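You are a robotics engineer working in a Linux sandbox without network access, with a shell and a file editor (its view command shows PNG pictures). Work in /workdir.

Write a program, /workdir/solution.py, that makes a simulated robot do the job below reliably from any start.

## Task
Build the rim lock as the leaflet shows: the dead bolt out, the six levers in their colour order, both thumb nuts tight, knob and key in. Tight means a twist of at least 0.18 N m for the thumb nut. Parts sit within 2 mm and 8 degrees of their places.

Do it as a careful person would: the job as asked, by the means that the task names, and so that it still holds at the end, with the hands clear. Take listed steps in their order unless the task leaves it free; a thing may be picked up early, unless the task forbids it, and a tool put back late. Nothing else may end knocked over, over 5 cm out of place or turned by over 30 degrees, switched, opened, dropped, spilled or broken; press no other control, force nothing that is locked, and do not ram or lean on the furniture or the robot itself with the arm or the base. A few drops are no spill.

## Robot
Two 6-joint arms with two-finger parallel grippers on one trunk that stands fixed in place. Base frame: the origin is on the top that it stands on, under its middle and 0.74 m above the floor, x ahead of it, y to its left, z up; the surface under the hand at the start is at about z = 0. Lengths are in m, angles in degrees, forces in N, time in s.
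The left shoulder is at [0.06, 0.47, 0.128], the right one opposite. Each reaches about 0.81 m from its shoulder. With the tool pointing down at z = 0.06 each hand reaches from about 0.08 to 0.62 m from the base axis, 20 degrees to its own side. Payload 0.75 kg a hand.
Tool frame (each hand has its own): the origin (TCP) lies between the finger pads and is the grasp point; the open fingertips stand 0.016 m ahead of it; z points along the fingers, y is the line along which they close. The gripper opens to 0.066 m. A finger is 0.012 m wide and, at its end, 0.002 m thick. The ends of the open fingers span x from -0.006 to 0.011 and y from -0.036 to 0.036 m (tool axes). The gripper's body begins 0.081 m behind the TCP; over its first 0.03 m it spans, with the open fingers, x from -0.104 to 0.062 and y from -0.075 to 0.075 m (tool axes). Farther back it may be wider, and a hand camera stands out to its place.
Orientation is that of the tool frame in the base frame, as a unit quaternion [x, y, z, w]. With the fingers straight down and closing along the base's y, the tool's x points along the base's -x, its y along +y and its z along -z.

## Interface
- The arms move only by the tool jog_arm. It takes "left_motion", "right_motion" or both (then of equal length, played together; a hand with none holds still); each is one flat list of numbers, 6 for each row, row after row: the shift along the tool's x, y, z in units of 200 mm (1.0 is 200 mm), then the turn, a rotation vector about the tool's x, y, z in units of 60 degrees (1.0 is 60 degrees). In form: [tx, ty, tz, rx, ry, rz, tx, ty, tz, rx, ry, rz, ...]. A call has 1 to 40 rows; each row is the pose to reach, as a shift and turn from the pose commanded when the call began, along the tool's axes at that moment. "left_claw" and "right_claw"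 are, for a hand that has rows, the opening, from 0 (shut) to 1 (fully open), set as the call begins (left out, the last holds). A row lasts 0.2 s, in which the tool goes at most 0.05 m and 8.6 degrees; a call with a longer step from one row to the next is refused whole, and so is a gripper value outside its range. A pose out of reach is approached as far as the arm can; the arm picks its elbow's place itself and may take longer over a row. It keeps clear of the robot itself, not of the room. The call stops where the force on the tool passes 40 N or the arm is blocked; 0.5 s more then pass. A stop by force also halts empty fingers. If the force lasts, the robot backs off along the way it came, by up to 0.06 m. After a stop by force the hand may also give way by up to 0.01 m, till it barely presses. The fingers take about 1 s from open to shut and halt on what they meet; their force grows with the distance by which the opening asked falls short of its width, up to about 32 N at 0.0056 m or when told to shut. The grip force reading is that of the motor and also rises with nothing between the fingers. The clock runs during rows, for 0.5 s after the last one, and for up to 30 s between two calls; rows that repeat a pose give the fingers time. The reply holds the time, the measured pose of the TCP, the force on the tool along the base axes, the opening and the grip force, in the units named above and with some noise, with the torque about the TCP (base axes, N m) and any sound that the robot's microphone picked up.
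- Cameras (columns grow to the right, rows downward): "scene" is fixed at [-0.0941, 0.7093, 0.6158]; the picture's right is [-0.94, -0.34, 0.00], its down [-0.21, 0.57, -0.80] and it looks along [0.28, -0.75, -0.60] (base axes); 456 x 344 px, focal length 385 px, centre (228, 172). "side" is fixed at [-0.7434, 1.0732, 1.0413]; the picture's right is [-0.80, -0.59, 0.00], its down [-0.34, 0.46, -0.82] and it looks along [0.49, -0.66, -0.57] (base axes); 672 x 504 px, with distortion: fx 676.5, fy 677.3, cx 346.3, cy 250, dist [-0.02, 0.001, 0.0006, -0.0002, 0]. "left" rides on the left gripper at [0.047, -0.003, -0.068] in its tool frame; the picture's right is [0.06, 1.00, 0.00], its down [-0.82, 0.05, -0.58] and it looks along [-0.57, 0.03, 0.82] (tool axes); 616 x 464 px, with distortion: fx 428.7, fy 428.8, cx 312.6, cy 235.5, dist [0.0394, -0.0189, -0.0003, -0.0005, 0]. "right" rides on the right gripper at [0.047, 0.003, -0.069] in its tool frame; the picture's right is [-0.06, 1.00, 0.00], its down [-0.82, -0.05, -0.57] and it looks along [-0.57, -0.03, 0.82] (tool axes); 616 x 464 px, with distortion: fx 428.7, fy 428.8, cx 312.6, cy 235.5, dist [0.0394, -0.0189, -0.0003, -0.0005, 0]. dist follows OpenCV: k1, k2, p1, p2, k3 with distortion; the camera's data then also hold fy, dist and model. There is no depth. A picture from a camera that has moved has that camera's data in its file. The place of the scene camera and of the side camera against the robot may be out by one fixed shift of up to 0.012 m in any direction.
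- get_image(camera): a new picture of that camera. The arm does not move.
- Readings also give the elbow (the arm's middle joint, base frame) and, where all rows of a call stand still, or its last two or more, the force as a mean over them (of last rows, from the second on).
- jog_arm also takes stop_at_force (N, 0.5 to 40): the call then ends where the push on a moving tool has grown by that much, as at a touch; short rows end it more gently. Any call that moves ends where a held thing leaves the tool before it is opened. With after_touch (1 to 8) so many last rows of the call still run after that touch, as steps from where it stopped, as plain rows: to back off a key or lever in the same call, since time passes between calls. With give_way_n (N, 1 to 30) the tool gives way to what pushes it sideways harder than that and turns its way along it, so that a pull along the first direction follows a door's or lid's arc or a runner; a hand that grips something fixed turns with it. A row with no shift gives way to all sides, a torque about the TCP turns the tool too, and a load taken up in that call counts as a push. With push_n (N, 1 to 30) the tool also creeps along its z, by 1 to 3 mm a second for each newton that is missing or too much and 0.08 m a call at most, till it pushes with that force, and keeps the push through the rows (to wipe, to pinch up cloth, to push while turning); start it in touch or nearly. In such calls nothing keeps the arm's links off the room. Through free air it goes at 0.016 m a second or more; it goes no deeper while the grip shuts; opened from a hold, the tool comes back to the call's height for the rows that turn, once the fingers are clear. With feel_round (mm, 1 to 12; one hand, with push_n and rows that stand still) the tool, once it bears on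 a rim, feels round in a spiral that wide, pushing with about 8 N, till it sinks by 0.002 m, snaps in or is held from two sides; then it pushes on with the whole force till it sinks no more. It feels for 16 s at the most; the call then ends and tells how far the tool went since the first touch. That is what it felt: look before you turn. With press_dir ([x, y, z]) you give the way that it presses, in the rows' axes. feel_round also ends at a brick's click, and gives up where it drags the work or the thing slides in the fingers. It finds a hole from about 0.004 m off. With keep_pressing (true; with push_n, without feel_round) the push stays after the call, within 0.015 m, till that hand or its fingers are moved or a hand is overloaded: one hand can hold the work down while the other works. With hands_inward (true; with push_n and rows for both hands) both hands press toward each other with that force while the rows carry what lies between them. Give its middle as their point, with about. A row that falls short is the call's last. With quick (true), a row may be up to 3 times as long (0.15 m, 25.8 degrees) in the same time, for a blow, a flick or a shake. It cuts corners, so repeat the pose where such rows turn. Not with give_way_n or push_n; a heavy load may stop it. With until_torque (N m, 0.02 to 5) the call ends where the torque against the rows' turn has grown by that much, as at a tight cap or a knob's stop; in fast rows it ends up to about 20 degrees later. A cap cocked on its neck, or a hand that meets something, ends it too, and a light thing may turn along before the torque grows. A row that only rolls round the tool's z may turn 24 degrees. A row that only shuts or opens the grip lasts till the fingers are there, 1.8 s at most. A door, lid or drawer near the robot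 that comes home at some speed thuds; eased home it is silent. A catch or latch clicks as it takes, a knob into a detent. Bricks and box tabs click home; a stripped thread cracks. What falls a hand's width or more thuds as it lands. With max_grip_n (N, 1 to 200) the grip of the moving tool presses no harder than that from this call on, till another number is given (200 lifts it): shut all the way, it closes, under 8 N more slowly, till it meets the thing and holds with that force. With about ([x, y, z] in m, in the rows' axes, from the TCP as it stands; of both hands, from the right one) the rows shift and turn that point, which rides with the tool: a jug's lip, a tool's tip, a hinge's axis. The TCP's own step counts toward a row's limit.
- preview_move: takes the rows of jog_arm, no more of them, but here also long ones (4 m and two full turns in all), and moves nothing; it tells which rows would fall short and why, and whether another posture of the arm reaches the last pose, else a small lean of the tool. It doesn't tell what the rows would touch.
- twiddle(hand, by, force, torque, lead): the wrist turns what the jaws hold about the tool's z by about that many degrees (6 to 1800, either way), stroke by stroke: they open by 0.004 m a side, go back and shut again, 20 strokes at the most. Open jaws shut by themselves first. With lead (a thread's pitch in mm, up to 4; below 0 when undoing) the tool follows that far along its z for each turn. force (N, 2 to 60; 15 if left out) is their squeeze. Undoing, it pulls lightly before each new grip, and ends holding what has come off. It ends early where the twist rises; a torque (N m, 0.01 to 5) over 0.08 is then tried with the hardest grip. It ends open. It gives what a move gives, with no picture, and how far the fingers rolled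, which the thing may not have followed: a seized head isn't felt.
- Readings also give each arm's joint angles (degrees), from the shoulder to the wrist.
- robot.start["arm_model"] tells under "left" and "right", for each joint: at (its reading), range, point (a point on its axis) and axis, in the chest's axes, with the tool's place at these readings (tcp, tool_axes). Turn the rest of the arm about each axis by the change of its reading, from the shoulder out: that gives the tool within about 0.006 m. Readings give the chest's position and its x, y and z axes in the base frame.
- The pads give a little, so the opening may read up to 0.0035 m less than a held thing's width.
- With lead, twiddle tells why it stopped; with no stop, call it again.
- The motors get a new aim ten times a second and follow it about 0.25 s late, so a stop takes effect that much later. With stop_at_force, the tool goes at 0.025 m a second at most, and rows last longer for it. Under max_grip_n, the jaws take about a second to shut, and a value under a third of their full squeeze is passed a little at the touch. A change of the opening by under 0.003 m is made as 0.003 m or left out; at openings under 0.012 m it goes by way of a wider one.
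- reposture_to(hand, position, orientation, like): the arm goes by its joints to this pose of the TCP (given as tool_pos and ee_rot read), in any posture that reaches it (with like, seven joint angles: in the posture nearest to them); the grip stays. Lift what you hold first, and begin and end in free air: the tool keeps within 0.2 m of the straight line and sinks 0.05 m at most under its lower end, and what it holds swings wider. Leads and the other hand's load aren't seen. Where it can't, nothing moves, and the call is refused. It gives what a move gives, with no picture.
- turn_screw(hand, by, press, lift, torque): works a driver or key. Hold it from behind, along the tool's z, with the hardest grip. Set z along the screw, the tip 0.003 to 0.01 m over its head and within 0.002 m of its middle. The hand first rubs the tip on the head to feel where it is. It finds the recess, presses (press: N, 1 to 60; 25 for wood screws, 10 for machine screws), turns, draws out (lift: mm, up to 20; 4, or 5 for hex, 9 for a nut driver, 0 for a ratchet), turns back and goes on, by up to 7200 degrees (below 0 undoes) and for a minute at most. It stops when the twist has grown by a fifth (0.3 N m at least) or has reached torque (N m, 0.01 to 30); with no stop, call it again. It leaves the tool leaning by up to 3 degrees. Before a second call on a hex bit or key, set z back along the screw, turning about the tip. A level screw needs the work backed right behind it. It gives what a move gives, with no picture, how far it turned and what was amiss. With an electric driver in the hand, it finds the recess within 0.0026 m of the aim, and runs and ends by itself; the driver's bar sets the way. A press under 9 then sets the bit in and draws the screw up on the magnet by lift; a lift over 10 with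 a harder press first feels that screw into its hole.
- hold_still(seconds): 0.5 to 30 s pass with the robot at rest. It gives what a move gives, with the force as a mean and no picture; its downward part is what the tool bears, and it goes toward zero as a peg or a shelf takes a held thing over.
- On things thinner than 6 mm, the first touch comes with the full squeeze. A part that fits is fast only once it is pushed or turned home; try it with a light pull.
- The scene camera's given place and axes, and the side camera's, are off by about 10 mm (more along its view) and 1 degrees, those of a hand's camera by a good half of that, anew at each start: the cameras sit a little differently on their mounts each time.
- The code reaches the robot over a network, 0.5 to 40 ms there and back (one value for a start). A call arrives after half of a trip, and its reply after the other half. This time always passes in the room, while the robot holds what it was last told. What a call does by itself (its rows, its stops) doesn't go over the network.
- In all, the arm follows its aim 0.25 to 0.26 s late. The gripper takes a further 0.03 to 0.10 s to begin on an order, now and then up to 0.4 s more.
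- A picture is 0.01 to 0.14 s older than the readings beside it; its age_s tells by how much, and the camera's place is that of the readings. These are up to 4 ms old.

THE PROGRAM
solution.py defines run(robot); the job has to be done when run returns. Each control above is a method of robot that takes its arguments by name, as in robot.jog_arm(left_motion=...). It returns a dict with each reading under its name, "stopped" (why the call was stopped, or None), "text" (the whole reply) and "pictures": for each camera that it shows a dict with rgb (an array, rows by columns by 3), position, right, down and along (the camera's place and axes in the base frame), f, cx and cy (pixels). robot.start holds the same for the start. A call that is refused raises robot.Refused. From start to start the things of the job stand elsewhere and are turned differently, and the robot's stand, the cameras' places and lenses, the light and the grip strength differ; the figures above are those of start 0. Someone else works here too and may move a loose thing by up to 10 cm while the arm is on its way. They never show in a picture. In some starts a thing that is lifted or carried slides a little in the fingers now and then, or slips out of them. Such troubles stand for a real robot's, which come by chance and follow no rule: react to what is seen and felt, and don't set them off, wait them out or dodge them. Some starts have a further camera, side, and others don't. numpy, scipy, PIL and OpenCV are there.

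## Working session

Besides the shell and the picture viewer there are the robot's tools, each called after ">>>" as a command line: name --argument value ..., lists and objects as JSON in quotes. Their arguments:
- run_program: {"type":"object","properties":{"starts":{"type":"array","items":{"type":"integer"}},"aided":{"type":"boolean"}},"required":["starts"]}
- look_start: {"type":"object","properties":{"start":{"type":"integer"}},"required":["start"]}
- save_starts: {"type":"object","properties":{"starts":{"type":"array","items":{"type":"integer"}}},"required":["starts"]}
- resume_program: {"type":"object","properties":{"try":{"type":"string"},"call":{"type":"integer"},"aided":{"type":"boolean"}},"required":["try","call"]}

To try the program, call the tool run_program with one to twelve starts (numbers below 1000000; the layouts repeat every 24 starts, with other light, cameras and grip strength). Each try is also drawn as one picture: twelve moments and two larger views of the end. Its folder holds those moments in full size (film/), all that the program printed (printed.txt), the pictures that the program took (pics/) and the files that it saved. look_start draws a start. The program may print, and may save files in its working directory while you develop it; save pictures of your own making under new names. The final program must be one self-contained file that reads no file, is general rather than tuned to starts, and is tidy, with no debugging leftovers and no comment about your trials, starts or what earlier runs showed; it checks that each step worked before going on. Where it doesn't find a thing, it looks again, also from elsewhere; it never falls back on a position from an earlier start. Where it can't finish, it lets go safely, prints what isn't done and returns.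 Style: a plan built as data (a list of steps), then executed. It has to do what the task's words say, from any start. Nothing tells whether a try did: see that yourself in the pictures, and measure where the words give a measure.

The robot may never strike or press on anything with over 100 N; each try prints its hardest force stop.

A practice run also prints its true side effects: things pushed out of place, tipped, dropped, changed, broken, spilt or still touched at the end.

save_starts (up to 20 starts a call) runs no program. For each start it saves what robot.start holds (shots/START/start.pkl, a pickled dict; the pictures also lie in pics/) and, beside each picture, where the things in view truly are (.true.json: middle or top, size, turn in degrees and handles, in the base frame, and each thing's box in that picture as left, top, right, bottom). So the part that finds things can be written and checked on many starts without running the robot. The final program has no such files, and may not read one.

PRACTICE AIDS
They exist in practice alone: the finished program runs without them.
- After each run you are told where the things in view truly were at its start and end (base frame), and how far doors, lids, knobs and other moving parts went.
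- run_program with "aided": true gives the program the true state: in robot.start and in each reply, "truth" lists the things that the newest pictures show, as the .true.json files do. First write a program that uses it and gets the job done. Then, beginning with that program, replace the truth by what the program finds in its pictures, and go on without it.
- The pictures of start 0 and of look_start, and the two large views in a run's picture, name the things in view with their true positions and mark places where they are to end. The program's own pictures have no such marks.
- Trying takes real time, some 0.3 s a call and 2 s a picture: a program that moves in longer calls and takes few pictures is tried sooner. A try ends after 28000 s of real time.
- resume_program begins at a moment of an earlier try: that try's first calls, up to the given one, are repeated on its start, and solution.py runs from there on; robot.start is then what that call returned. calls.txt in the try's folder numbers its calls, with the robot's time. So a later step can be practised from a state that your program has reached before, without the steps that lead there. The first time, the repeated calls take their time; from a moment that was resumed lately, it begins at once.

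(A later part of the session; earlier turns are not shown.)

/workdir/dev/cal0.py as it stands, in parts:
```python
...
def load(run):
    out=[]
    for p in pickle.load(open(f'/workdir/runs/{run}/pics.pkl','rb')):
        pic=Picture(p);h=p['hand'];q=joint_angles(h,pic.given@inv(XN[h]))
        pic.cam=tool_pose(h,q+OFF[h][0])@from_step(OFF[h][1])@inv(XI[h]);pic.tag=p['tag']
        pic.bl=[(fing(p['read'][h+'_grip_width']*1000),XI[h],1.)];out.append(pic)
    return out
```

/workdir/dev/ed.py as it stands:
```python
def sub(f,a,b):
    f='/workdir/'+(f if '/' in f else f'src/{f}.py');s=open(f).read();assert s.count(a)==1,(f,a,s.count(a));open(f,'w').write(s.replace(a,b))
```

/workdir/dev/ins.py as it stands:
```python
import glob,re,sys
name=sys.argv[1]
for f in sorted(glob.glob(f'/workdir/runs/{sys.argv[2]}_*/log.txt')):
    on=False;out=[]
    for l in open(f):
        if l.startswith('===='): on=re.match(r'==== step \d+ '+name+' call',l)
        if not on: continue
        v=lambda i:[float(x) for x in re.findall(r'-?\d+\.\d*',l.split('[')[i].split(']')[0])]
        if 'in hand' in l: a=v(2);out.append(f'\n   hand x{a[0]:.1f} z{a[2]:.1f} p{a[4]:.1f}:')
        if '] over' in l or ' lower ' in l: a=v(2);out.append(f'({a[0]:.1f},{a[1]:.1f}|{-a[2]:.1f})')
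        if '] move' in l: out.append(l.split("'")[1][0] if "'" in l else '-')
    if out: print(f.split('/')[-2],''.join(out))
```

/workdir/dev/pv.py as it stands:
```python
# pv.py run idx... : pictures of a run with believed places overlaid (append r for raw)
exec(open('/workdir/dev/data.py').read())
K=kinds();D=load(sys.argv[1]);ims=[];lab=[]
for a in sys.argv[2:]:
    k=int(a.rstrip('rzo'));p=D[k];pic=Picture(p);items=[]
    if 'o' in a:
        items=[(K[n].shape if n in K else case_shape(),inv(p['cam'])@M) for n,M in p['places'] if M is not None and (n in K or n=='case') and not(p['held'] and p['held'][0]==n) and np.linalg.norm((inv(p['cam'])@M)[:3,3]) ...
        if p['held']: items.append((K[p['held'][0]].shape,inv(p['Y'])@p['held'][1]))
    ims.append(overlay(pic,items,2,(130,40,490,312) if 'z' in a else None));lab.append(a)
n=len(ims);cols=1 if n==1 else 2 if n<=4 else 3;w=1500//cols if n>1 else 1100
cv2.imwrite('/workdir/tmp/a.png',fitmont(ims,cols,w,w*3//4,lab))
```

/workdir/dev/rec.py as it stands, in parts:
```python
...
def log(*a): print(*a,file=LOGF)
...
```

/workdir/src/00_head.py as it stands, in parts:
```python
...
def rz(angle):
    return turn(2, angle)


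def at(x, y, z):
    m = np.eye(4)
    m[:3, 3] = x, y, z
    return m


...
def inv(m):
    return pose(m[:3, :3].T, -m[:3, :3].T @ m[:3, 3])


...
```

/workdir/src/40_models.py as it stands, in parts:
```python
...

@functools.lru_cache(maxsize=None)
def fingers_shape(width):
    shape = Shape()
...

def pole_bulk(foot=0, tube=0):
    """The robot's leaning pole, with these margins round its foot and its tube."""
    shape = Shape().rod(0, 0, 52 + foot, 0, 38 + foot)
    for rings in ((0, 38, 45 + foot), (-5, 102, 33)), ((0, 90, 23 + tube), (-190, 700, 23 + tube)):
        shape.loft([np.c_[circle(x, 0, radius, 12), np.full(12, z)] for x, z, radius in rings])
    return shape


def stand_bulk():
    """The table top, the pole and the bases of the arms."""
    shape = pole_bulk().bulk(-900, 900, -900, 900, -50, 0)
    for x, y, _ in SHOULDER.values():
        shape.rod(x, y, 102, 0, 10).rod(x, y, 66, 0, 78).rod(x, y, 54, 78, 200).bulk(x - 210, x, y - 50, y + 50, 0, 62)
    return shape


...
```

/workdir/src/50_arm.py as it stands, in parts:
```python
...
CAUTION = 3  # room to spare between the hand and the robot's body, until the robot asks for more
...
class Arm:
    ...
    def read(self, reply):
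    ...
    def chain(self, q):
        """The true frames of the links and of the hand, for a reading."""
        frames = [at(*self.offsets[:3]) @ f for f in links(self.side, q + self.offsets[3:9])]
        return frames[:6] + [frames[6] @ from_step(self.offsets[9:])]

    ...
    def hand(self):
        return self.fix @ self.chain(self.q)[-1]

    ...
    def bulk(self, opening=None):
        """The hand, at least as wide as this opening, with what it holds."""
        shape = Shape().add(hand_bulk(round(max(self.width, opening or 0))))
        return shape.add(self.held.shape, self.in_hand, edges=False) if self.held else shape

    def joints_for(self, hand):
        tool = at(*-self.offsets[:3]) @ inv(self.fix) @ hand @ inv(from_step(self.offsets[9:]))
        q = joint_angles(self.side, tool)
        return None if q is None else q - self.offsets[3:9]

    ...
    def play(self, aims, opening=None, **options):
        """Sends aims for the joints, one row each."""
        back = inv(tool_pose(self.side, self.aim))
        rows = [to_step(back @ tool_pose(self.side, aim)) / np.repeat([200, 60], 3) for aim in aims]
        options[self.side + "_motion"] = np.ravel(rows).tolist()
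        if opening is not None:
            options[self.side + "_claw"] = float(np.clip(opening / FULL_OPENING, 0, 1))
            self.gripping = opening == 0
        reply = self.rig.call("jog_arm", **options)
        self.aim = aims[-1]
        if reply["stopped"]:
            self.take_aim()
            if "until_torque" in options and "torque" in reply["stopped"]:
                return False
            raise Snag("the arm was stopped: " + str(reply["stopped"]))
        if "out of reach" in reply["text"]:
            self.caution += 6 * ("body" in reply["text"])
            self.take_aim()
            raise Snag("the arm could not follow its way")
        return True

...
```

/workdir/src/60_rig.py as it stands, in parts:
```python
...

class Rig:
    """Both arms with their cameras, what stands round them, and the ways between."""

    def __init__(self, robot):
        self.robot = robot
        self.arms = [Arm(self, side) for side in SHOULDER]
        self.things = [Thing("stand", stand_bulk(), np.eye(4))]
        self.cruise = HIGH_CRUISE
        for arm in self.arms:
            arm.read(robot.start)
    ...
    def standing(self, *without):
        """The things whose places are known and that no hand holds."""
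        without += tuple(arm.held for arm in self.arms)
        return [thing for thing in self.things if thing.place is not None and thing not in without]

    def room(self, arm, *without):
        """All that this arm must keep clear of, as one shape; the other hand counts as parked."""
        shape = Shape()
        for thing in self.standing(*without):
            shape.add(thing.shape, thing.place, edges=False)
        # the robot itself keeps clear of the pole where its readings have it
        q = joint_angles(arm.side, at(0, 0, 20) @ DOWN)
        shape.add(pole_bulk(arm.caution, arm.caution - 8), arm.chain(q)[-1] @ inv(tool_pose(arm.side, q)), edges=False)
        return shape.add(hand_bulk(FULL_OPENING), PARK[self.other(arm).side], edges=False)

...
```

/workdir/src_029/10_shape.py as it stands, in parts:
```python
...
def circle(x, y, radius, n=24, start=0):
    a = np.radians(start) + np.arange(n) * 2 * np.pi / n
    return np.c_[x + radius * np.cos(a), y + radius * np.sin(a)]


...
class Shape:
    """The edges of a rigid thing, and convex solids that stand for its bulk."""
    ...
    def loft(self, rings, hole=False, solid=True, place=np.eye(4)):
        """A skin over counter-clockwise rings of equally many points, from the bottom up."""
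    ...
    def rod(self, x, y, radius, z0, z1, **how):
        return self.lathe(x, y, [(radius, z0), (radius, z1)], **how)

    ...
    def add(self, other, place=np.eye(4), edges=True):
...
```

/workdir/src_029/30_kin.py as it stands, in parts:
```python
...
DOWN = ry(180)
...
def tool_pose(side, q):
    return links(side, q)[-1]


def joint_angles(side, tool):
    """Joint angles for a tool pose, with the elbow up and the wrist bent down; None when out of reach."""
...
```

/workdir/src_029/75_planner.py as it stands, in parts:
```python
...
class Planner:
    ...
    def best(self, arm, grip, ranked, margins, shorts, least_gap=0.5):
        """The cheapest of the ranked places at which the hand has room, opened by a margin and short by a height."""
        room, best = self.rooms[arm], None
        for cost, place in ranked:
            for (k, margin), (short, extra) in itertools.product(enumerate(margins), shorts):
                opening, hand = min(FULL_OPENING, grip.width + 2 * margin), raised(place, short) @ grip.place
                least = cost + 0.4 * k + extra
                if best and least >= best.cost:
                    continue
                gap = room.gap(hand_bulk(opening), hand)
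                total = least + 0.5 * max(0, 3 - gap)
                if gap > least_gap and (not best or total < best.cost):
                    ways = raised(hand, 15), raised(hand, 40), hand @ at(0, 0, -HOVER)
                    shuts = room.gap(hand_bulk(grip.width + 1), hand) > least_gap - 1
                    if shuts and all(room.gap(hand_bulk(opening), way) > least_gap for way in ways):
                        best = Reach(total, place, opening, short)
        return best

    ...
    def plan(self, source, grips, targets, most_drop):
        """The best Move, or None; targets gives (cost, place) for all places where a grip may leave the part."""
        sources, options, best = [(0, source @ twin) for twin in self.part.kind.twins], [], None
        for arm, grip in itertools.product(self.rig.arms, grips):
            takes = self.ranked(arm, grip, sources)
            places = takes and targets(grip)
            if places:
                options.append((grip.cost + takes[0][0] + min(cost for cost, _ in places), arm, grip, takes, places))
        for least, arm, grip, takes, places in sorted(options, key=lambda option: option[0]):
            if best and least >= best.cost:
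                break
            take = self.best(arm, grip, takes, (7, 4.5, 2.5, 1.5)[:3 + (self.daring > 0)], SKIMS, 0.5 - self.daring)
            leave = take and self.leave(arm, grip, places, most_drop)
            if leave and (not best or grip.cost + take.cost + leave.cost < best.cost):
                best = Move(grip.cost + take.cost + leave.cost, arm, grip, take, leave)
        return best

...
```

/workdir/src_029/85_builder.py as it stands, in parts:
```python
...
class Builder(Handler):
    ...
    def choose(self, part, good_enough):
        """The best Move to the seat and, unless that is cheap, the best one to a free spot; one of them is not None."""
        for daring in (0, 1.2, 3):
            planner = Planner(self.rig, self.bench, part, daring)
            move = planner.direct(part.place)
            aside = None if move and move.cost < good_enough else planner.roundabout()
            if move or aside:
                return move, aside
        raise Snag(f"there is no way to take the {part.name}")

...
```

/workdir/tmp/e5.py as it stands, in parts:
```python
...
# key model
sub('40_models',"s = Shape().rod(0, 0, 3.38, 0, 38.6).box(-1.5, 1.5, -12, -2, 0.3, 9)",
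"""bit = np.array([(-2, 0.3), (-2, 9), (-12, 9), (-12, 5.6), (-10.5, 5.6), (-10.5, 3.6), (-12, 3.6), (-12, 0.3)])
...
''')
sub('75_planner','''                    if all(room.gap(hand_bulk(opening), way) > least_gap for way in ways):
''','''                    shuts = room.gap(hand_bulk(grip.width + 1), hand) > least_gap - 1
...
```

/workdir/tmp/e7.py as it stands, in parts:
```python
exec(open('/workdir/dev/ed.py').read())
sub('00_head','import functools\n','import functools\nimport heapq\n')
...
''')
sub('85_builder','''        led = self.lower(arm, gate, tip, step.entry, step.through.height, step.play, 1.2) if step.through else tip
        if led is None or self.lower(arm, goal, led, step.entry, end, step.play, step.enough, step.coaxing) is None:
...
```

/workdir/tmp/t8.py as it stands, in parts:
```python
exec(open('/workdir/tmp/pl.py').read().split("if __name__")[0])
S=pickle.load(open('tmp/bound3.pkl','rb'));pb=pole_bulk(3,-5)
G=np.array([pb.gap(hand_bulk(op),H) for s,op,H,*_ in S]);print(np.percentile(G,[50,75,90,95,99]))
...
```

```bash
cd /workdir && python3 - <<'E'
exec(open('dev/ed.py').read())
sub('40_models','''def pole_bulk(foot=0, tube=0):
    """The robot's leaning pole, with these margins round its foot and its tube."""
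    shape = Shape().rod(0, 0, 52 + foot, 0, 38 + foot)
    for rings in ((0, 38, 45 + foot), (-5, 102, 33)), ((0, 90, 23 + tube), (-190, 700, 23 + tube)):
        shape.loft([np.c_[circle(x, 0, radius, 12), np.full(12, z)] for x, z, radius in rings])''','''def pole_bulk(foot=0, rest=0):
    """The robot's leaning pole, with these margins round its foot and round the rest."""
    shape = Shape().rod(0, 0, 52 + foot, 0, 38)
    for rings in ((0, 38, 45), (-5, 102, 33)), ((0, 90, 23), (-190, 700, 23)):
        shape.loft([np.c_[circle(x, 0, radius + rest, 12), np.full(12, z)] for x, z, radius in rings])''')
sub('60_rig','pole_bulk(arm.caution, arm.caution - 8)','pole_bulk(arm.caution, arm.caution - CAUTION)')
sub('50_arm','self.caution += 6 *','self.caution += 4 *')
sub('75_planner','''                total = least + 0.5 * max(0, 3 - gap)
''','''                if gap + margins[0] + shorts[-1][0] < least_gap:
                    break
                total = least + 0.5 * max(0, 3 - gap)
''')
sub('75_planner','''        sources, options, best = [(0, source @ twin) for twin in self.part.kind.twins], [], None
''','''        angles, options, best = (0, 5, 10) if self.daring and self.part.kind.round else (0,), [], None
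        sources = [(0, source @ twin @ rz(angle)) for twin in self.part.kind.twins for angle in angles]
''')
sub('85_builder','for daring in (0, 1.2, 3):','for daring in (0, 1.2, 3, 6):')
E
sed -i 's/pole_bulk(3,-5)/pole_bulk(3)/' tmp/t8.py; (OMP_NUM_THREADS=1 timeout 280 python3 tmp/t8.py 0 > tmp/a.txt 2>&1 & OMP_NUM_THREADS=1 timeout 280 python3 tmp/t8.py 1 > tmp/b.txt 2>&1; wait); cat tmp/a.txt tmp/b.txt
```

```text
[-6.05 -1.04  1.03  1.98  5.12]
[-82.9  -21.12   0.12]
026_start12 l c5 w13.9 take(28,0,t10) leave(20,7,t10,l0) | None way 33 read gap 3.2 21
026_start20 r c8 w13.9 take(28,2,t30) leave(20,3,t30,l0) | None way 18 read gap -3.0 5
027_start26 l c5 w13.9 take(28,0,t10) leave(20,7,t10,l0) | None way 47 read gap 6.2 20
027_start33 r c8 w13.9 take(28,2,t30) leave(20,1.5,t30,l0) | None way 11 read gap -3.4 5
030_start48 l c5 w13.9 take(28,0,t10) leave(20,7,t10,l0) | None way 47 read gap 9.8 21
030_start62 r c5 w13.9 take(23,0,t20) leave(20,1.5,t20,l0) | None way 12 read gap -0.4 19
[-6.05 -1.04  1.03  1.98  5.12]
[ -23.98 -112.86   -0.14]
026_start12 None | r c2 w24.9 take(39,0,t20) leave(31,0,t20,l0) way 5 read gap 9.8 3
026_start20 None | r c2 w24.9 take(30,0,t10) leave(31,0,t10,l0) way 5 read gap 1.8 3
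027_start26 None | r c2 w24.9 take(39,0,t20) leave(31,0,t20,l0) way 5 read gap 6.2 4
027_start33 None | r c1 w24.9 take(39,0,t10) leave(31,0,t10,l0) way 5 read gap 7.1 2
030_start48 None | r c1 w24.9 take(39,0,t10) leave(31,0,t10,l0) way 5 read gap 4.9 3
030_start62 None | r c2 w24.9 take(39,0,t20) leave(31,0,t20,l0) way 5 read gap 6.4 4
```

```bash
cd /workdir && python3 - <<'E'
exec(open('dev/ed.py').read())
sub('60_rig','''        # the robot itself keeps clear of the pole where its readings have it
        q = joint_angles(arm.side, at(0, 0, 20) @ DOWN)
        shape.add(pole_bulk(arm.caution, arm.caution - CAUTION), arm.chain(q)[-1] @ inv(tool_pose(arm.side, q)), edges=False)
''','')
sub('60_rig','''        shape = Shape()
        for thing in self.standing(*without):''','''        shape = Room(arm)
        for thing in self.standing(*without):''')
sub('60_rig','''class Rig:
''','''class Room(Shape):
    """What a hand must keep clear of.  The robot itself keeps it off the pole too, and goes by its readings in that."""

    def __init__(self, arm):
        super().__init__()
        self.arm, self.pole = arm, pole_bulk(arm.caution, arm.caution - CAUTION)

    def gap(self, load, hand):
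        q = self.arm.joints_for(hand) if hand[0, 3] < 160 and abs(hand[1, 3]) < 200 else None
        return min(super().gap(load, hand), np.inf if q is None else self.pole.gap(load, tool_pose(self.arm.side, q)))


class Rig:
''')
sub('40_models','def pole_bulk(','@functools.lru_cache(maxsize=None)\ndef pole_bulk(')
sub('40_models','shape = pole_bulk().bulk(','shape = Shape().add(pole_bulk()).bulk(')
E
(OMP_NUM_THREADS=1 timeout 280 python3 tmp/t8.py 0 > tmp/a.txt 2>&1 & OMP_NUM_THREADS=1 timeout 280 python3 tmp/t8.py 1 > tmp/b.txt 2>&1; wait); cat tmp/a.txt tmp/b.txt; for s in 48 58 59 62 66; do echo; grep -B12 -A3 "does not sit\|g2" runs/030_start$s/log.txt | cut -c1-150; done; python3 dev/ins.py follower 030 | cut -c1-900
```

```text
[-6.05 -1.04  1.03  1.98  5.12]
[-82.9  -21.12   0.12]
026_start12 l c5 w13.9 take(28,0,t10) leave(20,7,t10,l0) | None way 33 read gap 3.2 30
026_start20 r c5 w13.9 take(28,0,t10) leave(20,7,t10,l0) | None way 17 read gap 2.6 21
027_start26 l c5 w13.9 take(28,0,t10) leave(20,7,t10,l0) | None way 33 read gap 6.2 23
027_start33 r c5 w13.9 take(28,0,t10) leave(20,7,t10,l0) | None way 17 read gap 5.3 19
030_start48 l c5 w13.9 take(28,0,t10) leave(20,7,t10,l0) | None way 33 read gap 9.8 21
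030_start62 r c5 w13.9 take(28,0,t10) leave(20,7,t10,l0) | None way 17 read gap 2.7 19
[-6.05 -1.04  1.03  1.98  5.12]
[ -23.98 -112.86   -0.14]
026_start12 None | r c2 w24.9 take(39,0,t20) leave(31,0,t20,l0) way 5 read gap 9.8 5
026_start20 None | r c2 w24.9 take(30,0,t10) leave(31,0,t10,l0) way 5 read gap 1.8 4
027_start26 None | r c2 w24.9 take(39,0,t20) leave(31,0,t20,l0) way 5 read gap 6.2 5
027_start33 None | r c1 w24.9 take(39,0,t10) leave(31,0,t10,l0) way 5 read gap 7.1 3
030_start48 None | r c1 w24.9 take(39,0,t10) leave(31,0,t10,l0) way 5 read gap 4.9 3
030_start62 None | r c2 w24.9 take(39,0,t20) leave(31,0,t20,l0) way 5 read gap 6.4 4

[162 p36]   lower 2 [ -0.9    0.44 -15.16  -1.26   0.88   0.06] [ 0.9 -1.7  8.2]
[164 p36]   lower 3 [  3.54   0.42 -12.29  -1.26  -0.28  -0.16] [-0.8  4.9  0.7]
[166 p36]   lower 4 [  1.45   0.67 -11.35  -1.26   0.36  -0.05] [ 0.7 -0.4  1.3]
[168 p36]   lower 5 [ 0.75 -0.4  -9.79 -1.49  0.58 -0.03] [ 0.5 -2.3  2.6]
[169 p36]   lower 0 [ 0.69  0.25 -5.99 -1.3   0.59 -0.05] [-0.3  1.6  0.2]
[170 p36]   lower 0 [ 0.23  0.44 -2.39 -1.23  0.6  -0.07] [-0.6  2.4  2.1]
[171 p36]   lower 0 [ 0.79  0.9  -1.3  -1.33  0.77 -0.  ] [ 0.2 -3.8  5.9]
[175 p37] case 0.65 437 [ 0.17  0.16  0.12 -0.06  0.11  0.2 ]
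[175 p37] white lever 0.67 57 [ 3.06 -1.29  0.05  2.99  7.32  0.17]
[175 p37] seated [ 3.01 -1.19 -3.14  2.99  7.32  0.17] 1.0
[178 p38] case 0.7 1016 [-0.05  0.13 -0.05  0.07  0.01 -0.11]
[178 p38] white lever 0.31 273 [ 2.14 -0.99 -0.82  1.16 -2.73  0.81]
[178 p38] SNAG the white lever does not sit right
[183 p39] case 0.71 987 [-0.03 -0.04 -0.13  0.1   0.08 -0.08]
[183 p39] white lever 0.3 273 [-0.04 -0.86  0.83 -1.31 -0.16  0.56]
[185 p40] inspect white lever 1 False False




030_start48 r
   hand x0.0 z-0.1 p0.0:(-0.1,1.3|19.3)(0.3,0.6|18.9)(-1.4,0.7|17.1)(-0.6,0.5|16.4)(-0.9,0.4|15.2)(-0.1,0.7|14.8)(-0.3,0.5|10.6)(-0.3,0.3|5.8)(0.5,0.1|4.8)(-0.4,-0.2|2.5)(-0.4,0.2|1.9)(-0.2,-0.1|1.9)(-0.2,0.4|0.7)
030_start58 r
   hand x-0.2 z0.1 p0.2:(0.1,0.3|21.2)(-1.4,0.2|15.4)(-1.7,0.1|10.4)(-0.1,-0.6|2.4)(0.2,-0.8|1.9)(0.2,-0.8|2.0)(0.3,-0.3|2.2)(0.4,-0.4|2.2)(-0.6,0.0|2.1)(0.0,-0.7|-0.0)
030_start59 r
   hand x0.1 z-0.1 p0.3:(-1.3,0.4|19.1)(-0.9,1.0|15.8)(-0.4,0.9|13.2)(-1.7,0.4|10.2)(-0.3,0.5|5.7)(-1.4,0.0|3.2)(0.2,-0.5|0.8)(-0.5,-0.2|0.8)
030_start62 r
   hand x0.8 z-0.1 p0.3:(0.2,0.7|19.7)(-2.4,0.4|15.2)(-0.6,-0.3|15.0)(-0.2,0.4|14.4)(0.5,-0.2|15.0)(-0.6,1.0|12.3)(-2.1,0.7|6.8)(-1.8,0.3|5.3)(-1.2,0.4|5.4)(0.0,0.3|5.4)(-0.1,0.8|5.2)(-0.6,0.5|5.0)(0.4,-0.0|2.3)(0.4,-0.1|2.1)(-0.0,-0.1|2.0)(0.3,-0.2|2.5)(-0.1,-0.3|2.0)(0.1,0.6|2.2)(0.1,-1.0|2.3)(-0.0,1.2|2.3)(0.1,0.5|2.0)(0.4,-1.3|2.4)(-0.3,1.8|2.2)(0.3,-1.5|-0.0)
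030_start66 l
   hand x-0.1 z0.3 p0.2:(0.9,1.5|19.8)(-0.2,0.3|16.2)(0.7,0.6|13.9)(0.4,0.1|11.1)(0.3,0.1|5.6)(0.5,0.2|2.7)(0.1,0.2|2.6)(0.0,0.1|2.6)(-0.1,0.2|2.4)(-0.2,-0.2|2.4)(-0.5,0.1|2.5)(-0.9,-0.7|2.5)(-0.1,0.7|2.3)(-0.1,-0.2|2.1)(-0.5,-1.3|2.2)(-0.9,1.4|2.0)(-0.3,-0.0|2.1)
   hand x-0.0 z-0.6 p1.4:(0.9,0.5|20.4)(-0.4,-0.2|17.6)(1.2,0.5|14.8)(-0.2,0.3|12.7)(-0.3,0.1|8.0)(0.3,0.3|2.7)(-0.8,0.1|2.3)(-0.8,0.1|2.3)(-1.1,1.6|2.1)(-0.5,1.3|-0.0)
```

```bash
cd /workdir && sed -n '/step 10 /,/step 16 /p' runs/030_start58/log.txt | grep -v lower | cut -c1-150; sed -n '/^def case_shape/,/^def dead_bolt/p' src/40_models.py;  sed -n '/^def latch_shape/,/^def follower/p' src/40_models.py; head -14 src/40_models.py
```

```text
==== step 10 latch call 336 cpu 85 real 931
[336 p59] move ('right', np.float64(3.5), 40, 0, 32, 9.5, 0, 0)
[336 p59] - None
[339 p60] latch 0.63 523 [ 0.53  0.64  0.04 -0.11 -0.17 -0.12]
[342 p60] before grip [-0.44 -0.48 -0.33  0.1  -0.53  0.05] 0 [-0.6 -2.8 -0.2]
[344 p60] after grip [-0.66 -0.01 -0.37 -0.04 -0.59  0.19] 25.2
[347 p61] in hand 0.54 501 [ 0.95 -0.01  2.02  0.35  4.04 -0.08]
[347 p61] case 0.68 528 [ 0.02  0.09  0.25  0.17  0.04 -0.03]
[349 p62] in hand 0.64 499 [-0.61 -0.05  0.1  -0.17  0.44  0.  ]
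[349 p62] case 0.69 448 [ 0.2  -0.02  0.09 -0.05 -0.11  0.07]
[350 p62] over [  0.05   0.05 -24.95   0.25   0.86  -0.22] 11
[358 p62] slid [  0.06  -0.14 -11.     0.2    0.72  -0.04]
[362 p63] case 0.68 935 [ 0.23 -0.37  0.29  0.12  0.1  -0.22]
[362 p63] latch 0.73 439 [ 0.09 -0.37  0.42  0.02 -0.42  0.67]
[362 p63] seated [ 0.03 -0.37  0.42  0.02 -0.42  0.67] 0.63
  truth latch bolt [0.21, -0.04, 0.02] -90.0 0
==== step 11 latch call 362 cpu 88 real 1016
[364 p64] case 0.69 927 [-0.01  0.06  0.34  0.18 -0.   -0.19]
[364 p64] latch 0.74 332 [-0.28 -0.39 -0.57 -0.09  0.82  0.71]
[364 p64] seated [-0.16 -0.37 -0.57 -0.09  0.82  0.71] 0.67
  truth latch bolt [0.21, -0.04, 0.02] -90.0 0
==== step 12 latch spring call 364 cpu 89 real 1017
[364 p64] move ('right', np.float64(0.4), 23, 0, 15, 0, 0, 12)
[364 p64] - None
[367 p65] latch spring 0.54 101 [ 0.52  1.23 -0.09 -0.   -0.09  0.27]
[370 p65] before grip [ 0.01  0.08  0.24 -0.12 -0.46 -0.03] 0 [ 0.  -0.4  1.2]
[372 p65] after grip [-0.07  0.09  0.22 -0.13 -0.47 -0.33] 7.6
[375 p66] in hand 0.53 75 [ 0.43 -0.48  0.4   0.53 -6.38 -2.86]
[375 p66] case 0.65 80 [ 0.48  0.08  0.12  0.04 -0.22  0.08]
[377 p67] in hand 0.76 75 [ 0.24  0.82 -0.38 -0.44 -9.08  1.06]
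[377 p67] case 0.62 82 [-0.17 -0.08  0.21  0.08 -0.18 -0.07]
[379 p68] in hand 0.66 53 [ 2.11 -1.11  0.44  1.01  1.93 -1.5 ]
[379 p68] case 0.79 71 [ 0.05  0.27 -0.01  0.01 -0.13  0.18]
[384 p68] over [-1.84 -0.7  -8.15  0.28  1.18  0.62] 0
[395 p68] slid [-1.48 -1.51 -1.61  3.43  0.31  1.15]
[399 p69] case 0.58 326 [-1.07  0.5  -0.04  0.    0.2   0.73]
[399 p69] latch spring 0.39 104 [ 1.48  0.15  0.01  0.1  -0.1  -1.87]
[399 p69] seated [ 1.48  0.15  0.01  0.1  -0.1  -1.87] 0.75
  truth latch spring [0.212, 0.021, 0.023] -180.0 90
[405 p71] move ('right', np.float64(0.4), 30.5, 0, 22.5, 0, 0, 0)
[405 p71] - None
[416 p72] before grip [-0.84 -0.16 -0.1  -0.   -0.61  0.08] 0 [ 1.8 -2.5  0.8]
[418 p72] after grip [-1.18  0.3  -0.04 -0.06 -0.71  0.06] 14.8
[421 p73] in hand 0.69 142 [-0.19 -0.12  0.12  0.14  0.16  0.12]
[421 p73] case 0.59 299 [-0.1   0.07  0.17  0.13 -0.03  0.25]
[421 p73] latch 0.67 359 [ 0.15 -0.2   0.15 -0.33 -0.07 -0.01]
[422 p73] over [  0.08   0.34 -21.19   0.31   0.2   -0.12] 0
[439 p74] case 0.61 406 [-0.14 -0.11 -0.12  0.08 -0.01  0.02]
[439 p74] seated [-0.33 -0.15  0.29  0.17  0.23 -0.68] 0.99
==== step 14 latch call 439 cpu 95 real 1317
[441 p75] case 0.62 747 [-0.01 -0.05 -0.31  0.19 -0.05  0.05]
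[441 p75] latch 0.72 509 [-0.17 -0.17 -0.08  0.42  0.76  1.06]
[441 p75] seated [-0.05 -0.23 -0.08  0.42  0.76  1.06] 0.7
  truth latch bolt [0.211, -0.039, 0.02] -90.0 0
==== step 15 dead bolt call 441 cpu 96 real 1319
[443 p76] case 0.61 900 [ 0.17 -0.31 -0.25  0.09 -0.18  0.06]
[443 p76] dead bolt 0.6 261 [-0.89  0.07  0.11  1.25  0.34 -0.05]
[443 p76] seated [-0.82 -0.16  0.11  1.25  0.34 -0.05] 0.24
  truth dead bolt [0.178, -0.024, 0.022] -90.0 0
==== step 16 cover call 443 cpu 96 real 1321
def case_shape():
    """The case, with the origin in the middle of the top of its walls."""
    s, plate, floor = Shape(), PLATE, FLOOR
    inside = [(62, -17.4), (58.9, -17.4), (58.9, -42.9), (-58.9, -42.9), (-58.9, 42.9), (58.9, 42.9), (58.9, 38.4)]
    s.prism(np.vstack([[(62, 38.4)], rectangle(-62.05, 62.05, -46.05, 46.05, 2.5), inside]), floor, 0, solid=False)
    for x0, x1, y0, y1 in ((-61, 61, 43, 46), (-61, 61, -46, -43), (-62, -59, -43, 43), (59, 62, -43, -17.5),
                           (59, 62, 38.5, 43)):
        s.bulk(x0, x1, y0, y1, plate, 0)
    s.bulk(-61, 62, -45, 45, plate, floor).box(58.9, 62.05, 5.4, 17.65, floor, 0)
    s.mark([(62, -17.4, floor), (62, 5.4, floor)]).mark([(62, 17.65, floor), (62, 38.4, floor)])
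    s.mark(np.c_[circle(*FOLLOWER_HOLE, 6.43)[[*range(24), 0]], np.full(25, floor)])
    for stud in STUDS:
        s.rod(*stud, 5.07, floor, 0).lathe(*stud, [(2.22, 0), (2.22, 11), (1.6, 12)])
    s.rod(*PIVOT, 1.75, floor, 0).rod(*KEY_PIN, 1.57, floor, -4.1).box(-51.15, -47.5, 20.9, 35.1, floor, -3.5)
    cradle = [(-7.8, floor), (7.8, floor), (7.8, -9.2), (5, -9.2), (5, -14.9), (-5, -14.9), (-5, -9.2), (-7.8, -9.2)]
    for x in (-19.5, -43.05):
        s.prism(np.array(cradle), x - 2.4, x + 2.4, place=at(0, 28, 0) @ rz(90) @ rx(90), solid=False)
        s.bulk(x - 2.4, x + 2.4, 20.2, 35.8, floor, -14.9)
    return s


def dead_bolt_shape():
def latch_shape():
    frame = np.array([(-44.7, 0), (27, 0), (27, 17.5), (9.1, 17.5), (9.1, 6), (-38.95, 6), (-38.95, 16.8), (-44.7, 16.8)])
    s = Shape().prism(frame, -13, 13, place=rx(90), solid=False).box(-38.95, 3, -8.9, 8.9, 0, 6, hole=True)
    s.bulk(-44.7, -39, -13, 13, 0, 16.8).bulk(9.1, 27, -13, 13, 0, 17.5).bulk(3, 9.1, -13, 13, 0, 6)
    s.bulk(-39, 3, 8.9, 13, 0, 6).bulk(-39, 3, -13, -8.9, 0, 6)
    return s.prism(np.array([(27, 0), (44.7, 0), (44.7, 1.7), (31.5, 17.8), (27, 17.8)]), -10, 10, place=rx(90))


def follower_shape():
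# ---------------------------------------------------------------- the robot's shapes

@functools.lru_cache(maxsize=None)
def fingers_shape(width):
    shape = Shape()
    for sign in (1, -1):
        def side(points):
            return (np.array(points, float) + [0, width / 2, 0]) * [1, sign, 1]
        root = [(16.38, 4.49, -25), (16.78, 19.81, -25), (-16.09, 19.81, -25), (-16.09, 3.94, -25)]
        tip = [(8.55, 0, 16.42), (8.55, 1.51, 16.49), (-1.36, 1.51, 16.3), (-1.36, -0.11, 16.3)]
        finger = Shape().loft(side([root, tip])[:, ::sign], solid=False)
        finger.edges = finger.edges[finger.edges[:, :2, 2].max(axis=1) > -25]
        shape.add(finger.mark(side([(6.83, 4.2, -25), (2.25, 1.78, -1.1), (-6.32, 4.13, -25)]), (0, -sign, 0)))
    return shape
```

```bash
cd /workdir && ls start0/pics shots/0/pics; python3 - <<'E'
import json
T=json.load(open('/workdir/shots/0/pics/000_side.true.json'))
print(type(T), (T.keys() if isinstance(T,dict) else len(T)))
for t in (T if isinstance(T,list) else T.get('things',[])): print(str(t)[:330])
E
```

```text
shots/0/pics:
000_left.json
000_left.png
000_left.true.json
000_right.json
000_right.png
000_right.true.json
000_scene.json
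000_scene.png
000_scene.true.json
000_side.json
000_side.png
000_side.true.json

start0/pics:
000_left.json
000_left.png
000_right.json
000_right.png
000_scene.json
000_scene.png
000_side.json
000_side.png
<class 'dict'> dict_keys(['time_s', 'things'])
{'name': 'dead bolt', 'centre': [0.041, -0.192, 0.031], 'size': [0.12, 0.022, 0.022], 'yaw': -94.0, 'tilt': 0, 'foot_top_z': [0.02, 0.042], 'box': [378, 231, 412, 259]}
{'name': 'red-marked lever', 'centre': [0.099, 0.195, 0.021], 'size': [0.077, 0.029, 0.002], 'yaw': -79.0, 'tilt': 0, 'foot_top_z': [0.02, 0.023], 'box': [269, 304, 296, 323]}
{'name': 'white-marked lever', 'centre': [0.024, 0.28, 0.021], 'size': [0.077, 0.029, 0.002], 'yaw': -79.0, 'tilt': 0, 'foot_top_z': [0.02, 0.023], 'box': [269, 337, 297, 358]}
{'name': 'blue-marked lever', 'centre': [0.156, 0.206, 0.021], 'size': [0.077, 0.029, 0.002], 'yaw': -79.0, 'tilt': 0, 'foot_top_z': [0.02, 0.023], 'box': [247, 298, 275, 317]}
{'name': 'black-marked lever', 'centre': [0.081, 0.291, 0.021], 'size': [0.077, 0.029, 0.002], 'yaw': -79.0, 'tilt': 0, 'foot_top_z': [0.02, 0.023], 'box': [245, 329, 275, 350]}
{'name': 'green-marked lever', 'centre': [0.042, 0.184, 0.021], 'size': [0.077, 0.029, 0.002], 'yaw': -79.0, 'tilt': 0, 'foot_top_z': [0.02, 0.023], 'box': [291, 311, 318, 331]}
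{'name': 'purple-marked lever', 'centre': [0.137, 0.302, 0.021], 'size': [0.077, 0.029, 0.002], 'yaw': -79.0, 'tilt': 0, 'foot_top_z': [0.02, 0.023], 'box': [227, 322, 253, 343]}
{'name': 'key bush', 'centre': [0.262, -0.268, 0.017], 'size': [0.014, 0.014, 0.009], 'yaw': 88.0, 'tilt': 0, 'foot_top_z': [0.012, 0.021], 'box': [343, 208, 348, 213]}
{'name': 'latch bolt', 'centre': [0.097, -0.197, 0.029], 'size': [0.089, 0.026, 0.018], 'yaw': -94.0, 'tilt': 0, 'foot_top_z': [0.02, 0.038], 'box': [365, 230, 392, 246]}
{'name': 'knob follower', 'centre': [0.132, -0.358, 0.012], 'size': [0.024, 0.016, 0.024], 'yaw': 155.0, 'tilt': 0, 'foot_top_z': [0.0, 0.024], 'box': [396, 208, 404, 217]}
{'name': 'latch spring', 'centre': [0.035, -0.298, 0.016], 'size': [0.009, 0.009, 0.03], 'yaw': 176.0, 'tilt': 90, 'foot_top_z': [0.012, 0.021], 'box': [414, 228, 423, 235]}
{'name': 'rim lock cover', 'centre': [0.276, 0.269, 0.03], 'size': [0.124, 0.092, 0.015], 'yaw': -86.0, 'tilt': 0, 'foot_top_z': [0.022, 0.037], 'box': [174, 283, 237, 321]}
{'name': 'door knob', 'centre': [0.263, -0.068, 0.034], 'size': [0.039, 0.04, 0.068], 'yaw': -87.0, 'tilt': 0, 'foot_top_z': [0.0, 0.068], 'box': [293, 223, 308, 248]}
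{'name': 'pipe key', 'centre': [0.157, -0.23, 0.042], 'size': [0.007, 0.027, 0.06], 'yaw': -94.0, 'tilt': 0, 'foot_top_z': [0.012, 0.072], 'box': [364, 210, 372, 231]}
{'name': 'thumb nut', 'centre': [0.239, -0.138, 0.007], 'size': [0.026, 0.026, 0.013], 'yaw': 15.0, 'tilt': 0, 'foot_top_z': [0.0, 0.013], 'box': [320, 232, 329, 240]}
{'name': 'thumb nut', 'centre': [0.194, -0.426, 0.007], 'size': [0.026, 0.026, 0.013], 'yaw': -40.0, 'tilt': 0, 'foot_top_z': [0.0, 0.013]}
```

```bash
cd /workdir && grep -n "FOLLOWER_HOLE\b.*=\|^[A-Z_, ]* = " src/40_models.py src/10_shape.py src/25_chart.py| cut -c1-200; cat > tmp/t10.py <<'E'
import glob,pickle,re,numpy as np
for d in sorted(glob.glob('runs/02[2567]_*')+glob.glob('runs/03*_*')):
    try: P=pickle.load(open(d+'/pics.pkl','rb'))['pics']
    except Exception: continue
    seq=[]
    for p in P:
        T={t['name']:np.array(t['centre'])*1000 for t in p['truth'] or []}
        if all(n in T for n in('latch spring','latch bolt','key bush','dead bolt')) and np.linalg.norm(T['latch spring']-T['key bush'])<70 and abs(T['latch spring'][2]-23)<1.5:
            s=np.sign(T['latch spring'][1]);v=tuple(int(round(s*T[n][1])) if n in T and abs(T[n][1])<60 else 0 for n in('latch spring','knob follower','latch bolt','key bush','dead bolt'))
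            if not seq or seq[-1]!=v: seq.append(v)
    m=re.findall(r'latch spring [\d.]+ \d+ .*\n.*seated \[ ?(\S+)',open(d+'/log.txt').read())
    if seq: print(d[5:],m,[v[0] for v in seq],seq[-1])
E
python3 tmp/t10.py
```

```text
src/40_models.py:140:    return s.lathe(*FOLLOWER_HOLE, [(5, 14), (6.27, 15)], hole=True)
src/40_models.py:202:FINGER_TIP, PAD_MIDDLE = 16.4, 3.6  # in the hand's z and x
src/40_models.py:203:CASE_HEIGHT, FLOOR, PLATE, BOARD_HEIGHT = 33.5, -22.45, -26.65, 12.0
src/40_models.py:204:PIVOT, FOLLOWER_HOLE, STUDS = (-34, -6), (8, 28), ((47, -33), (-48, -33))
src/40_models.py:205:KEY_PIN, KEYHOLE = (-2.05, -29.6), (-1.95, -30.1)
src/40_models.py:206:STUMP, LEVER_THICKNESS, COVER_THICKNESS = -1.85, 2.5, 2.5
src/40_models.py:207:LEVER_HOMES = [at(x, y, 8) for x in (19.9, -77.8) for y in (57.8, 0, -57.8)]
src/25_chart.py:1:SIGHT = 520  # as far as the hands' cameras are trusted
src/25_chart.py:7:    DIRECTIONS = 12
022_start0 ['0.53'] [20, 20, 20, 20, 20, 20, 20, 20, 20, 20] (20, -15, -41, -8, -25)
022_start1 ['2.01'] [21, 21, 21, 21, 20] (20, -14, -39, -8, -26)
022_start6 ['1.04'] [19] (19, 0, -40, -7, -25)
027_start26 ['-1.51'] [21, 21, 21, 21, 21, 21, 20, 21, 21, 20, 21, 20, 20, 20, 19, 20, 19, 20, 19] (19, -14, -40, -8, -26)
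027_start29 ['-1.69'] [21, 21, 20, 20, 20, 21, 20, 20, 20, 20, 20, 20, 20] (20, -15, -40, -8, -27)
027_start31 ['0.47'] [22, 22, 22, 21, 21, 21, 20, 22, 21, 22, 21, 22, 21] (21, -14, -39, -7, -24)
027_start33 ['-2.1', '0.17'] [22, 22, 22, 22, 21, 21, 21, 21, 20] (20, -15, -40, -8, -26)
030_start48 ['0.96'] [21, 21, 21, 21, 20, 20, 20, 21, 21] (21, -14, -38, -7, -24)
030_start58 ['1.48'] [21, 21, 21, 20, 20, 20, 20, 19, 19, 19, 19, 19] (19, -15, -40, -7, -25)
030_start59 ['0.66'] [19, 19, 19, 19, 19, 19, 19, 19, 19, 19, 19, 19, 20] (20, -14, -40, -8, -26)
030_start62 ['1.'] [19, 19, 21, 20, 20, 20, 20, 22, 21] (21, -13, -38, -7, -24)
030_start66 ['0.81'] [20, 20, 20] (20, -15, -39, -8, -25)
```

View /workdir/start0/pics/000_scene.png

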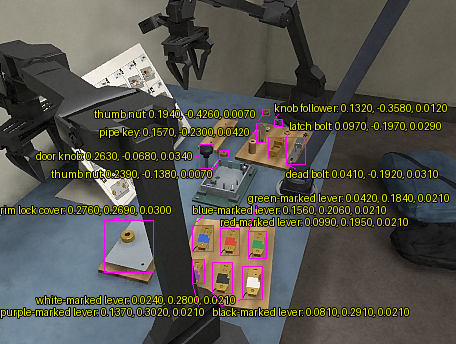

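```bash
cd /workdir && ls tmp/*.png | tr '\n' ' '; ls runs/003_start0 runs/004_start0 runs/005_start0 | head -60; python3 dev/pv.py 030_start58 69oz 74o 75o 76; sed -n '/^def spring_shape/,/^def /p' src/40_models.py
```

```text
tmp/a.png tmp/b.png tmp/m0.png tmp/m1.png runs/003_start0:
calls.txt
film.png
printed.txt
solution.py

runs/004_start0:
calls.txt
film.png
log.pkl
pics.pkl
printed.txt
solution.py

runs/005_start0:
calls.txt
film.png
log.pkl
printed.txt
solution.py
def spring_shape():
    return Shape(vague=3.0).rod(0, 0, 4.4, -15, 15, place=ry(90))


def board_shape(length, width):
```

View /workdir/tmp/a.png

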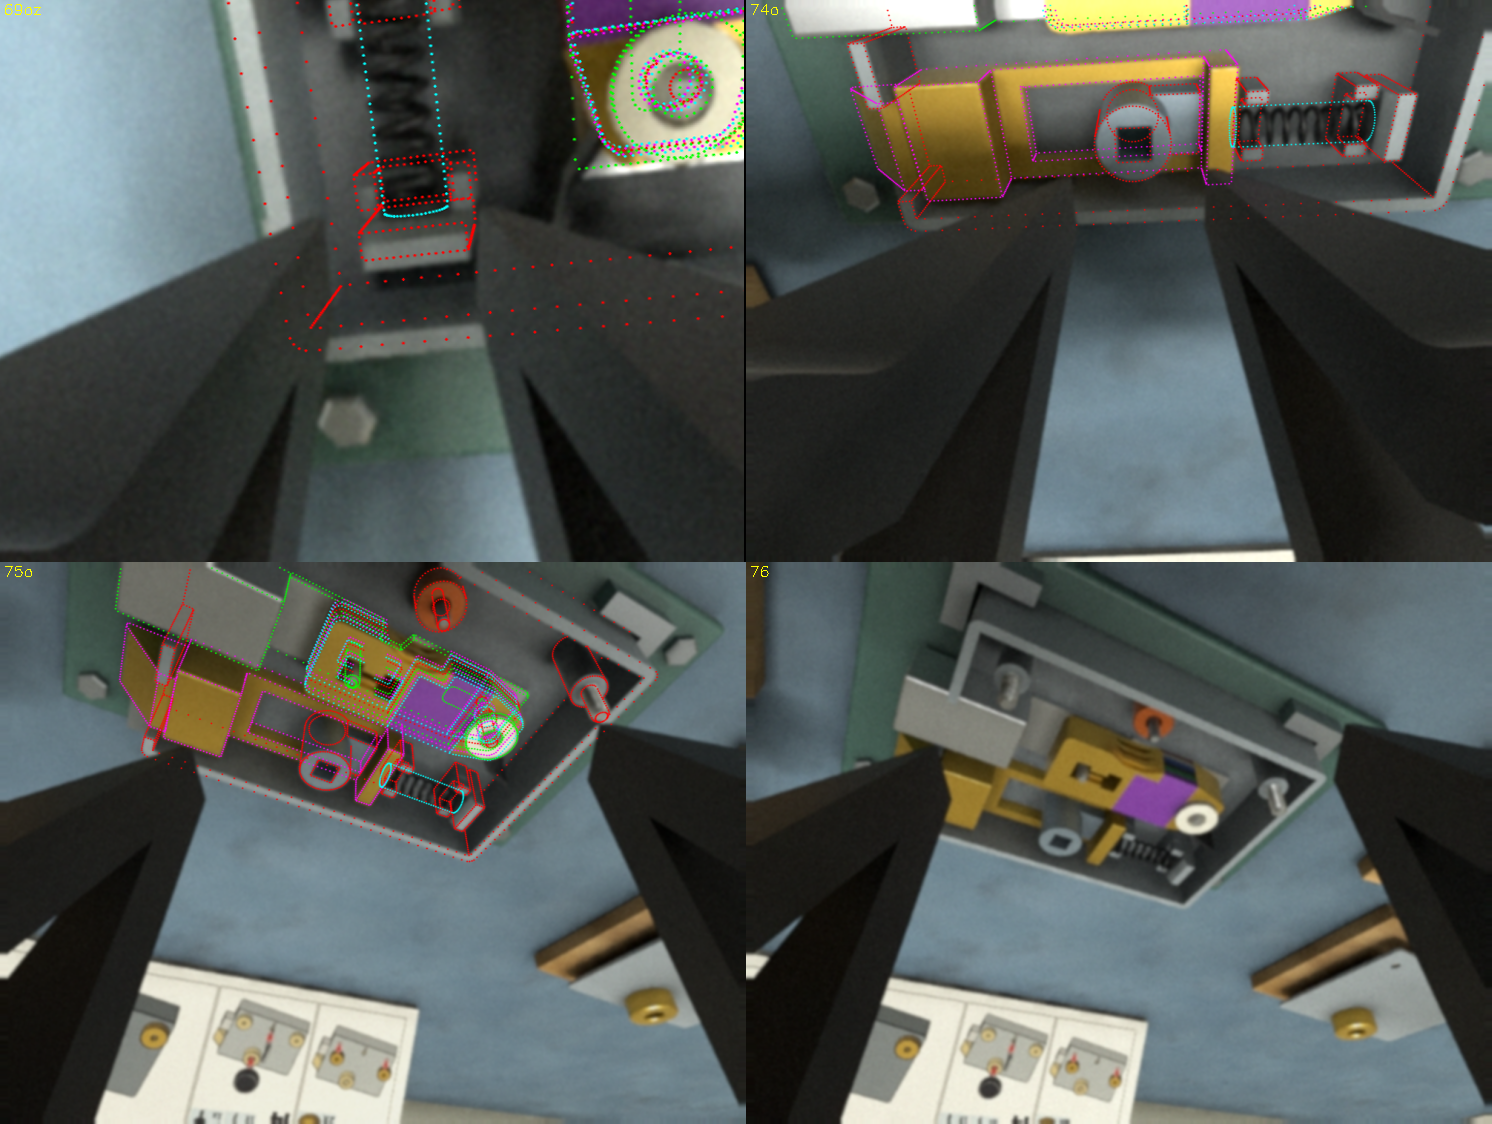

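```bash
cd /workdir && cat > tmp/t10.py <<'E'
import glob,pickle,re,numpy as np,sys
for d in sorted(sum([glob.glob(f'runs/{a}_*') for a in sys.argv[1:]],[])):
    try: P=pickle.load(open(d+'/pics.pkl','rb'))['pics']
    except Exception: continue
    steps=[(int(c),int(k)) for k,c in re.findall(r'==== step (\d+) .*?call (\d+)',open(d+'/log.txt').read())]
    seq=[];sz=set()
    for p in P:
        T={t['name']:np.array(t['centre'])*1000 for t in p['truth'] or []}
        if all(n in T for n in('latch spring','latch bolt')) and np.linalg.norm(T['latch spring']-T['latch bolt'])<70 and abs(T['latch spring'][2]-23)<1.5:
            s=np.sign(T['latch spring'][1]);v=tuple(int(round(abs(T[n][1]))) for n in('latch spring','latch bolt'))
            sz|={tuple(t['size']) for t in p['truth'] if t['name']=='latch spring'}
            k=max(k for c,k in steps if c<p['call'])
            if not seq or seq[-1][1]!=v: seq.append((k,v))
    if seq: print(d[5:],' '.join(f'{k}:{a}/{b}' for k,(a,b) in seq),sz)
E
python3 tmp/t10.py '02[2567]' 030; ls -la runs/00[456]_start0/
```

```text
022_start0 10:20/40 13:20/41 {(0.009, 0.009, 0.03)}
022_start1 10:21/39 11:21/38 13:20/39 {(0.009, 0.009, 0.03)}
022_start6 10:19/40 {(0.009, 0.009, 0.03)}
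027_start26 12:21/39 17:20/40 18:21/39 18:20/40 18:21/38 18:20/40 18:19/41 18:20/40 18:19/40 19:20/40 19:19/40 {(0.009, 0.009, 0.03)}
027_start29 12:21/40 13:20/40 17:20/41 17:20/40 17:21/40 17:20/41 18:20/40 18:20/41 18:20/40 18:20/41 19:20/40 {(0.009, 0.009, 0.03)}
027_start31 12:22/39 17:21/40 17:20/39 17:22/38 17:21/38 17:22/38 17:21/38 17:22/38 18:21/39 {(0.009, 0.009, 0.03)}
027_start33 12:22/38 18:21/39 18:21/40 18:20/40 {(0.009, 0.009, 0.03)}
027_start46 12:20/41 13:20/40 {(0.009, 0.009, 0.03)}
030_start48 12:21/38 17:21/39 17:20/39 17:20/40 18:21/39 18:21/38 {(0.009, 0.009, 0.03)}
030_start58 12:21/39 17:20/40 18:19/40 {(0.009, 0.009, 0.03)}
030_start59 12:19/41 18:19/40 18:19/41 20:20/40 {(0.009, 0.009, 0.03)}
030_start62 12:19/40 13:21/39 17:20/39 18:22/38 19:21/38 {(0.009, 0.009, 0.03)}
030_start66 12:20/39 {(0.009, 0.009, 0.03)}
runs/004_start0/:
total 40628
drwxr-xr-x  2 agent agent     4096 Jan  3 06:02 .
drwxr-xr-x 86 agent agent     4096 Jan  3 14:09 ..
-rw-r--r--  1 agent agent     2741 Jan  1  1970 calls.txt
-rw-r--r--  1 agent agent  1155763 Jan  1  1970 film.png
-rw-r--r--  1 agent agent   638230 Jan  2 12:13 log.pkl
-rw-r--r--  1 agent agent 39769179 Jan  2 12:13 pics.pkl
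-rw-r--r--  1 agent agent    12222 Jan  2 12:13 printed.txt
-rw-r--r--  1 agent agent     6717 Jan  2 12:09 solution.py

runs/005_start0/:
total 1684
drwxr-xr-x  2 agent agent    4096 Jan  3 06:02 .
drwxr-xr-x 86 agent agent    4096 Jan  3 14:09 ..
-rw-r--r--  1 agent agent    5887 Jan  1  1970 calls.txt
-rw-r--r--  1 agent agent 1125442 Jan  1  1970 film.png
-rw-r--r--  1 agent agent  559112 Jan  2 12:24 log.pkl
-rw-r--r--  1 agent agent       0 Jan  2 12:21 printed.txt
-rw-r--r--  1 agent agent   19633 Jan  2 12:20 solution.py

runs/006_start0/:
total 1424
drwxr-xr-x  2 agent agent    4096 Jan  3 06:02 .
drwxr-xr-x 86 agent agent    4096 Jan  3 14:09 ..
-rw-r--r--  1 agent agent    1943 Jan  1  1970 calls.txt
-rw-r--r--  1 agent agent 1089266 Jan  1  1970 film.png
-rw-r--r--  1 agent agent  327569 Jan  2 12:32 log.pkl
-rw-r--r--  1 agent agent       5 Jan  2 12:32 pics.pkl
-rw-r--r--  1 agent agent     586 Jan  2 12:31 printed.txt
-rw-r--r--  1 agent agent   19538 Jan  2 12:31 solution.py
```

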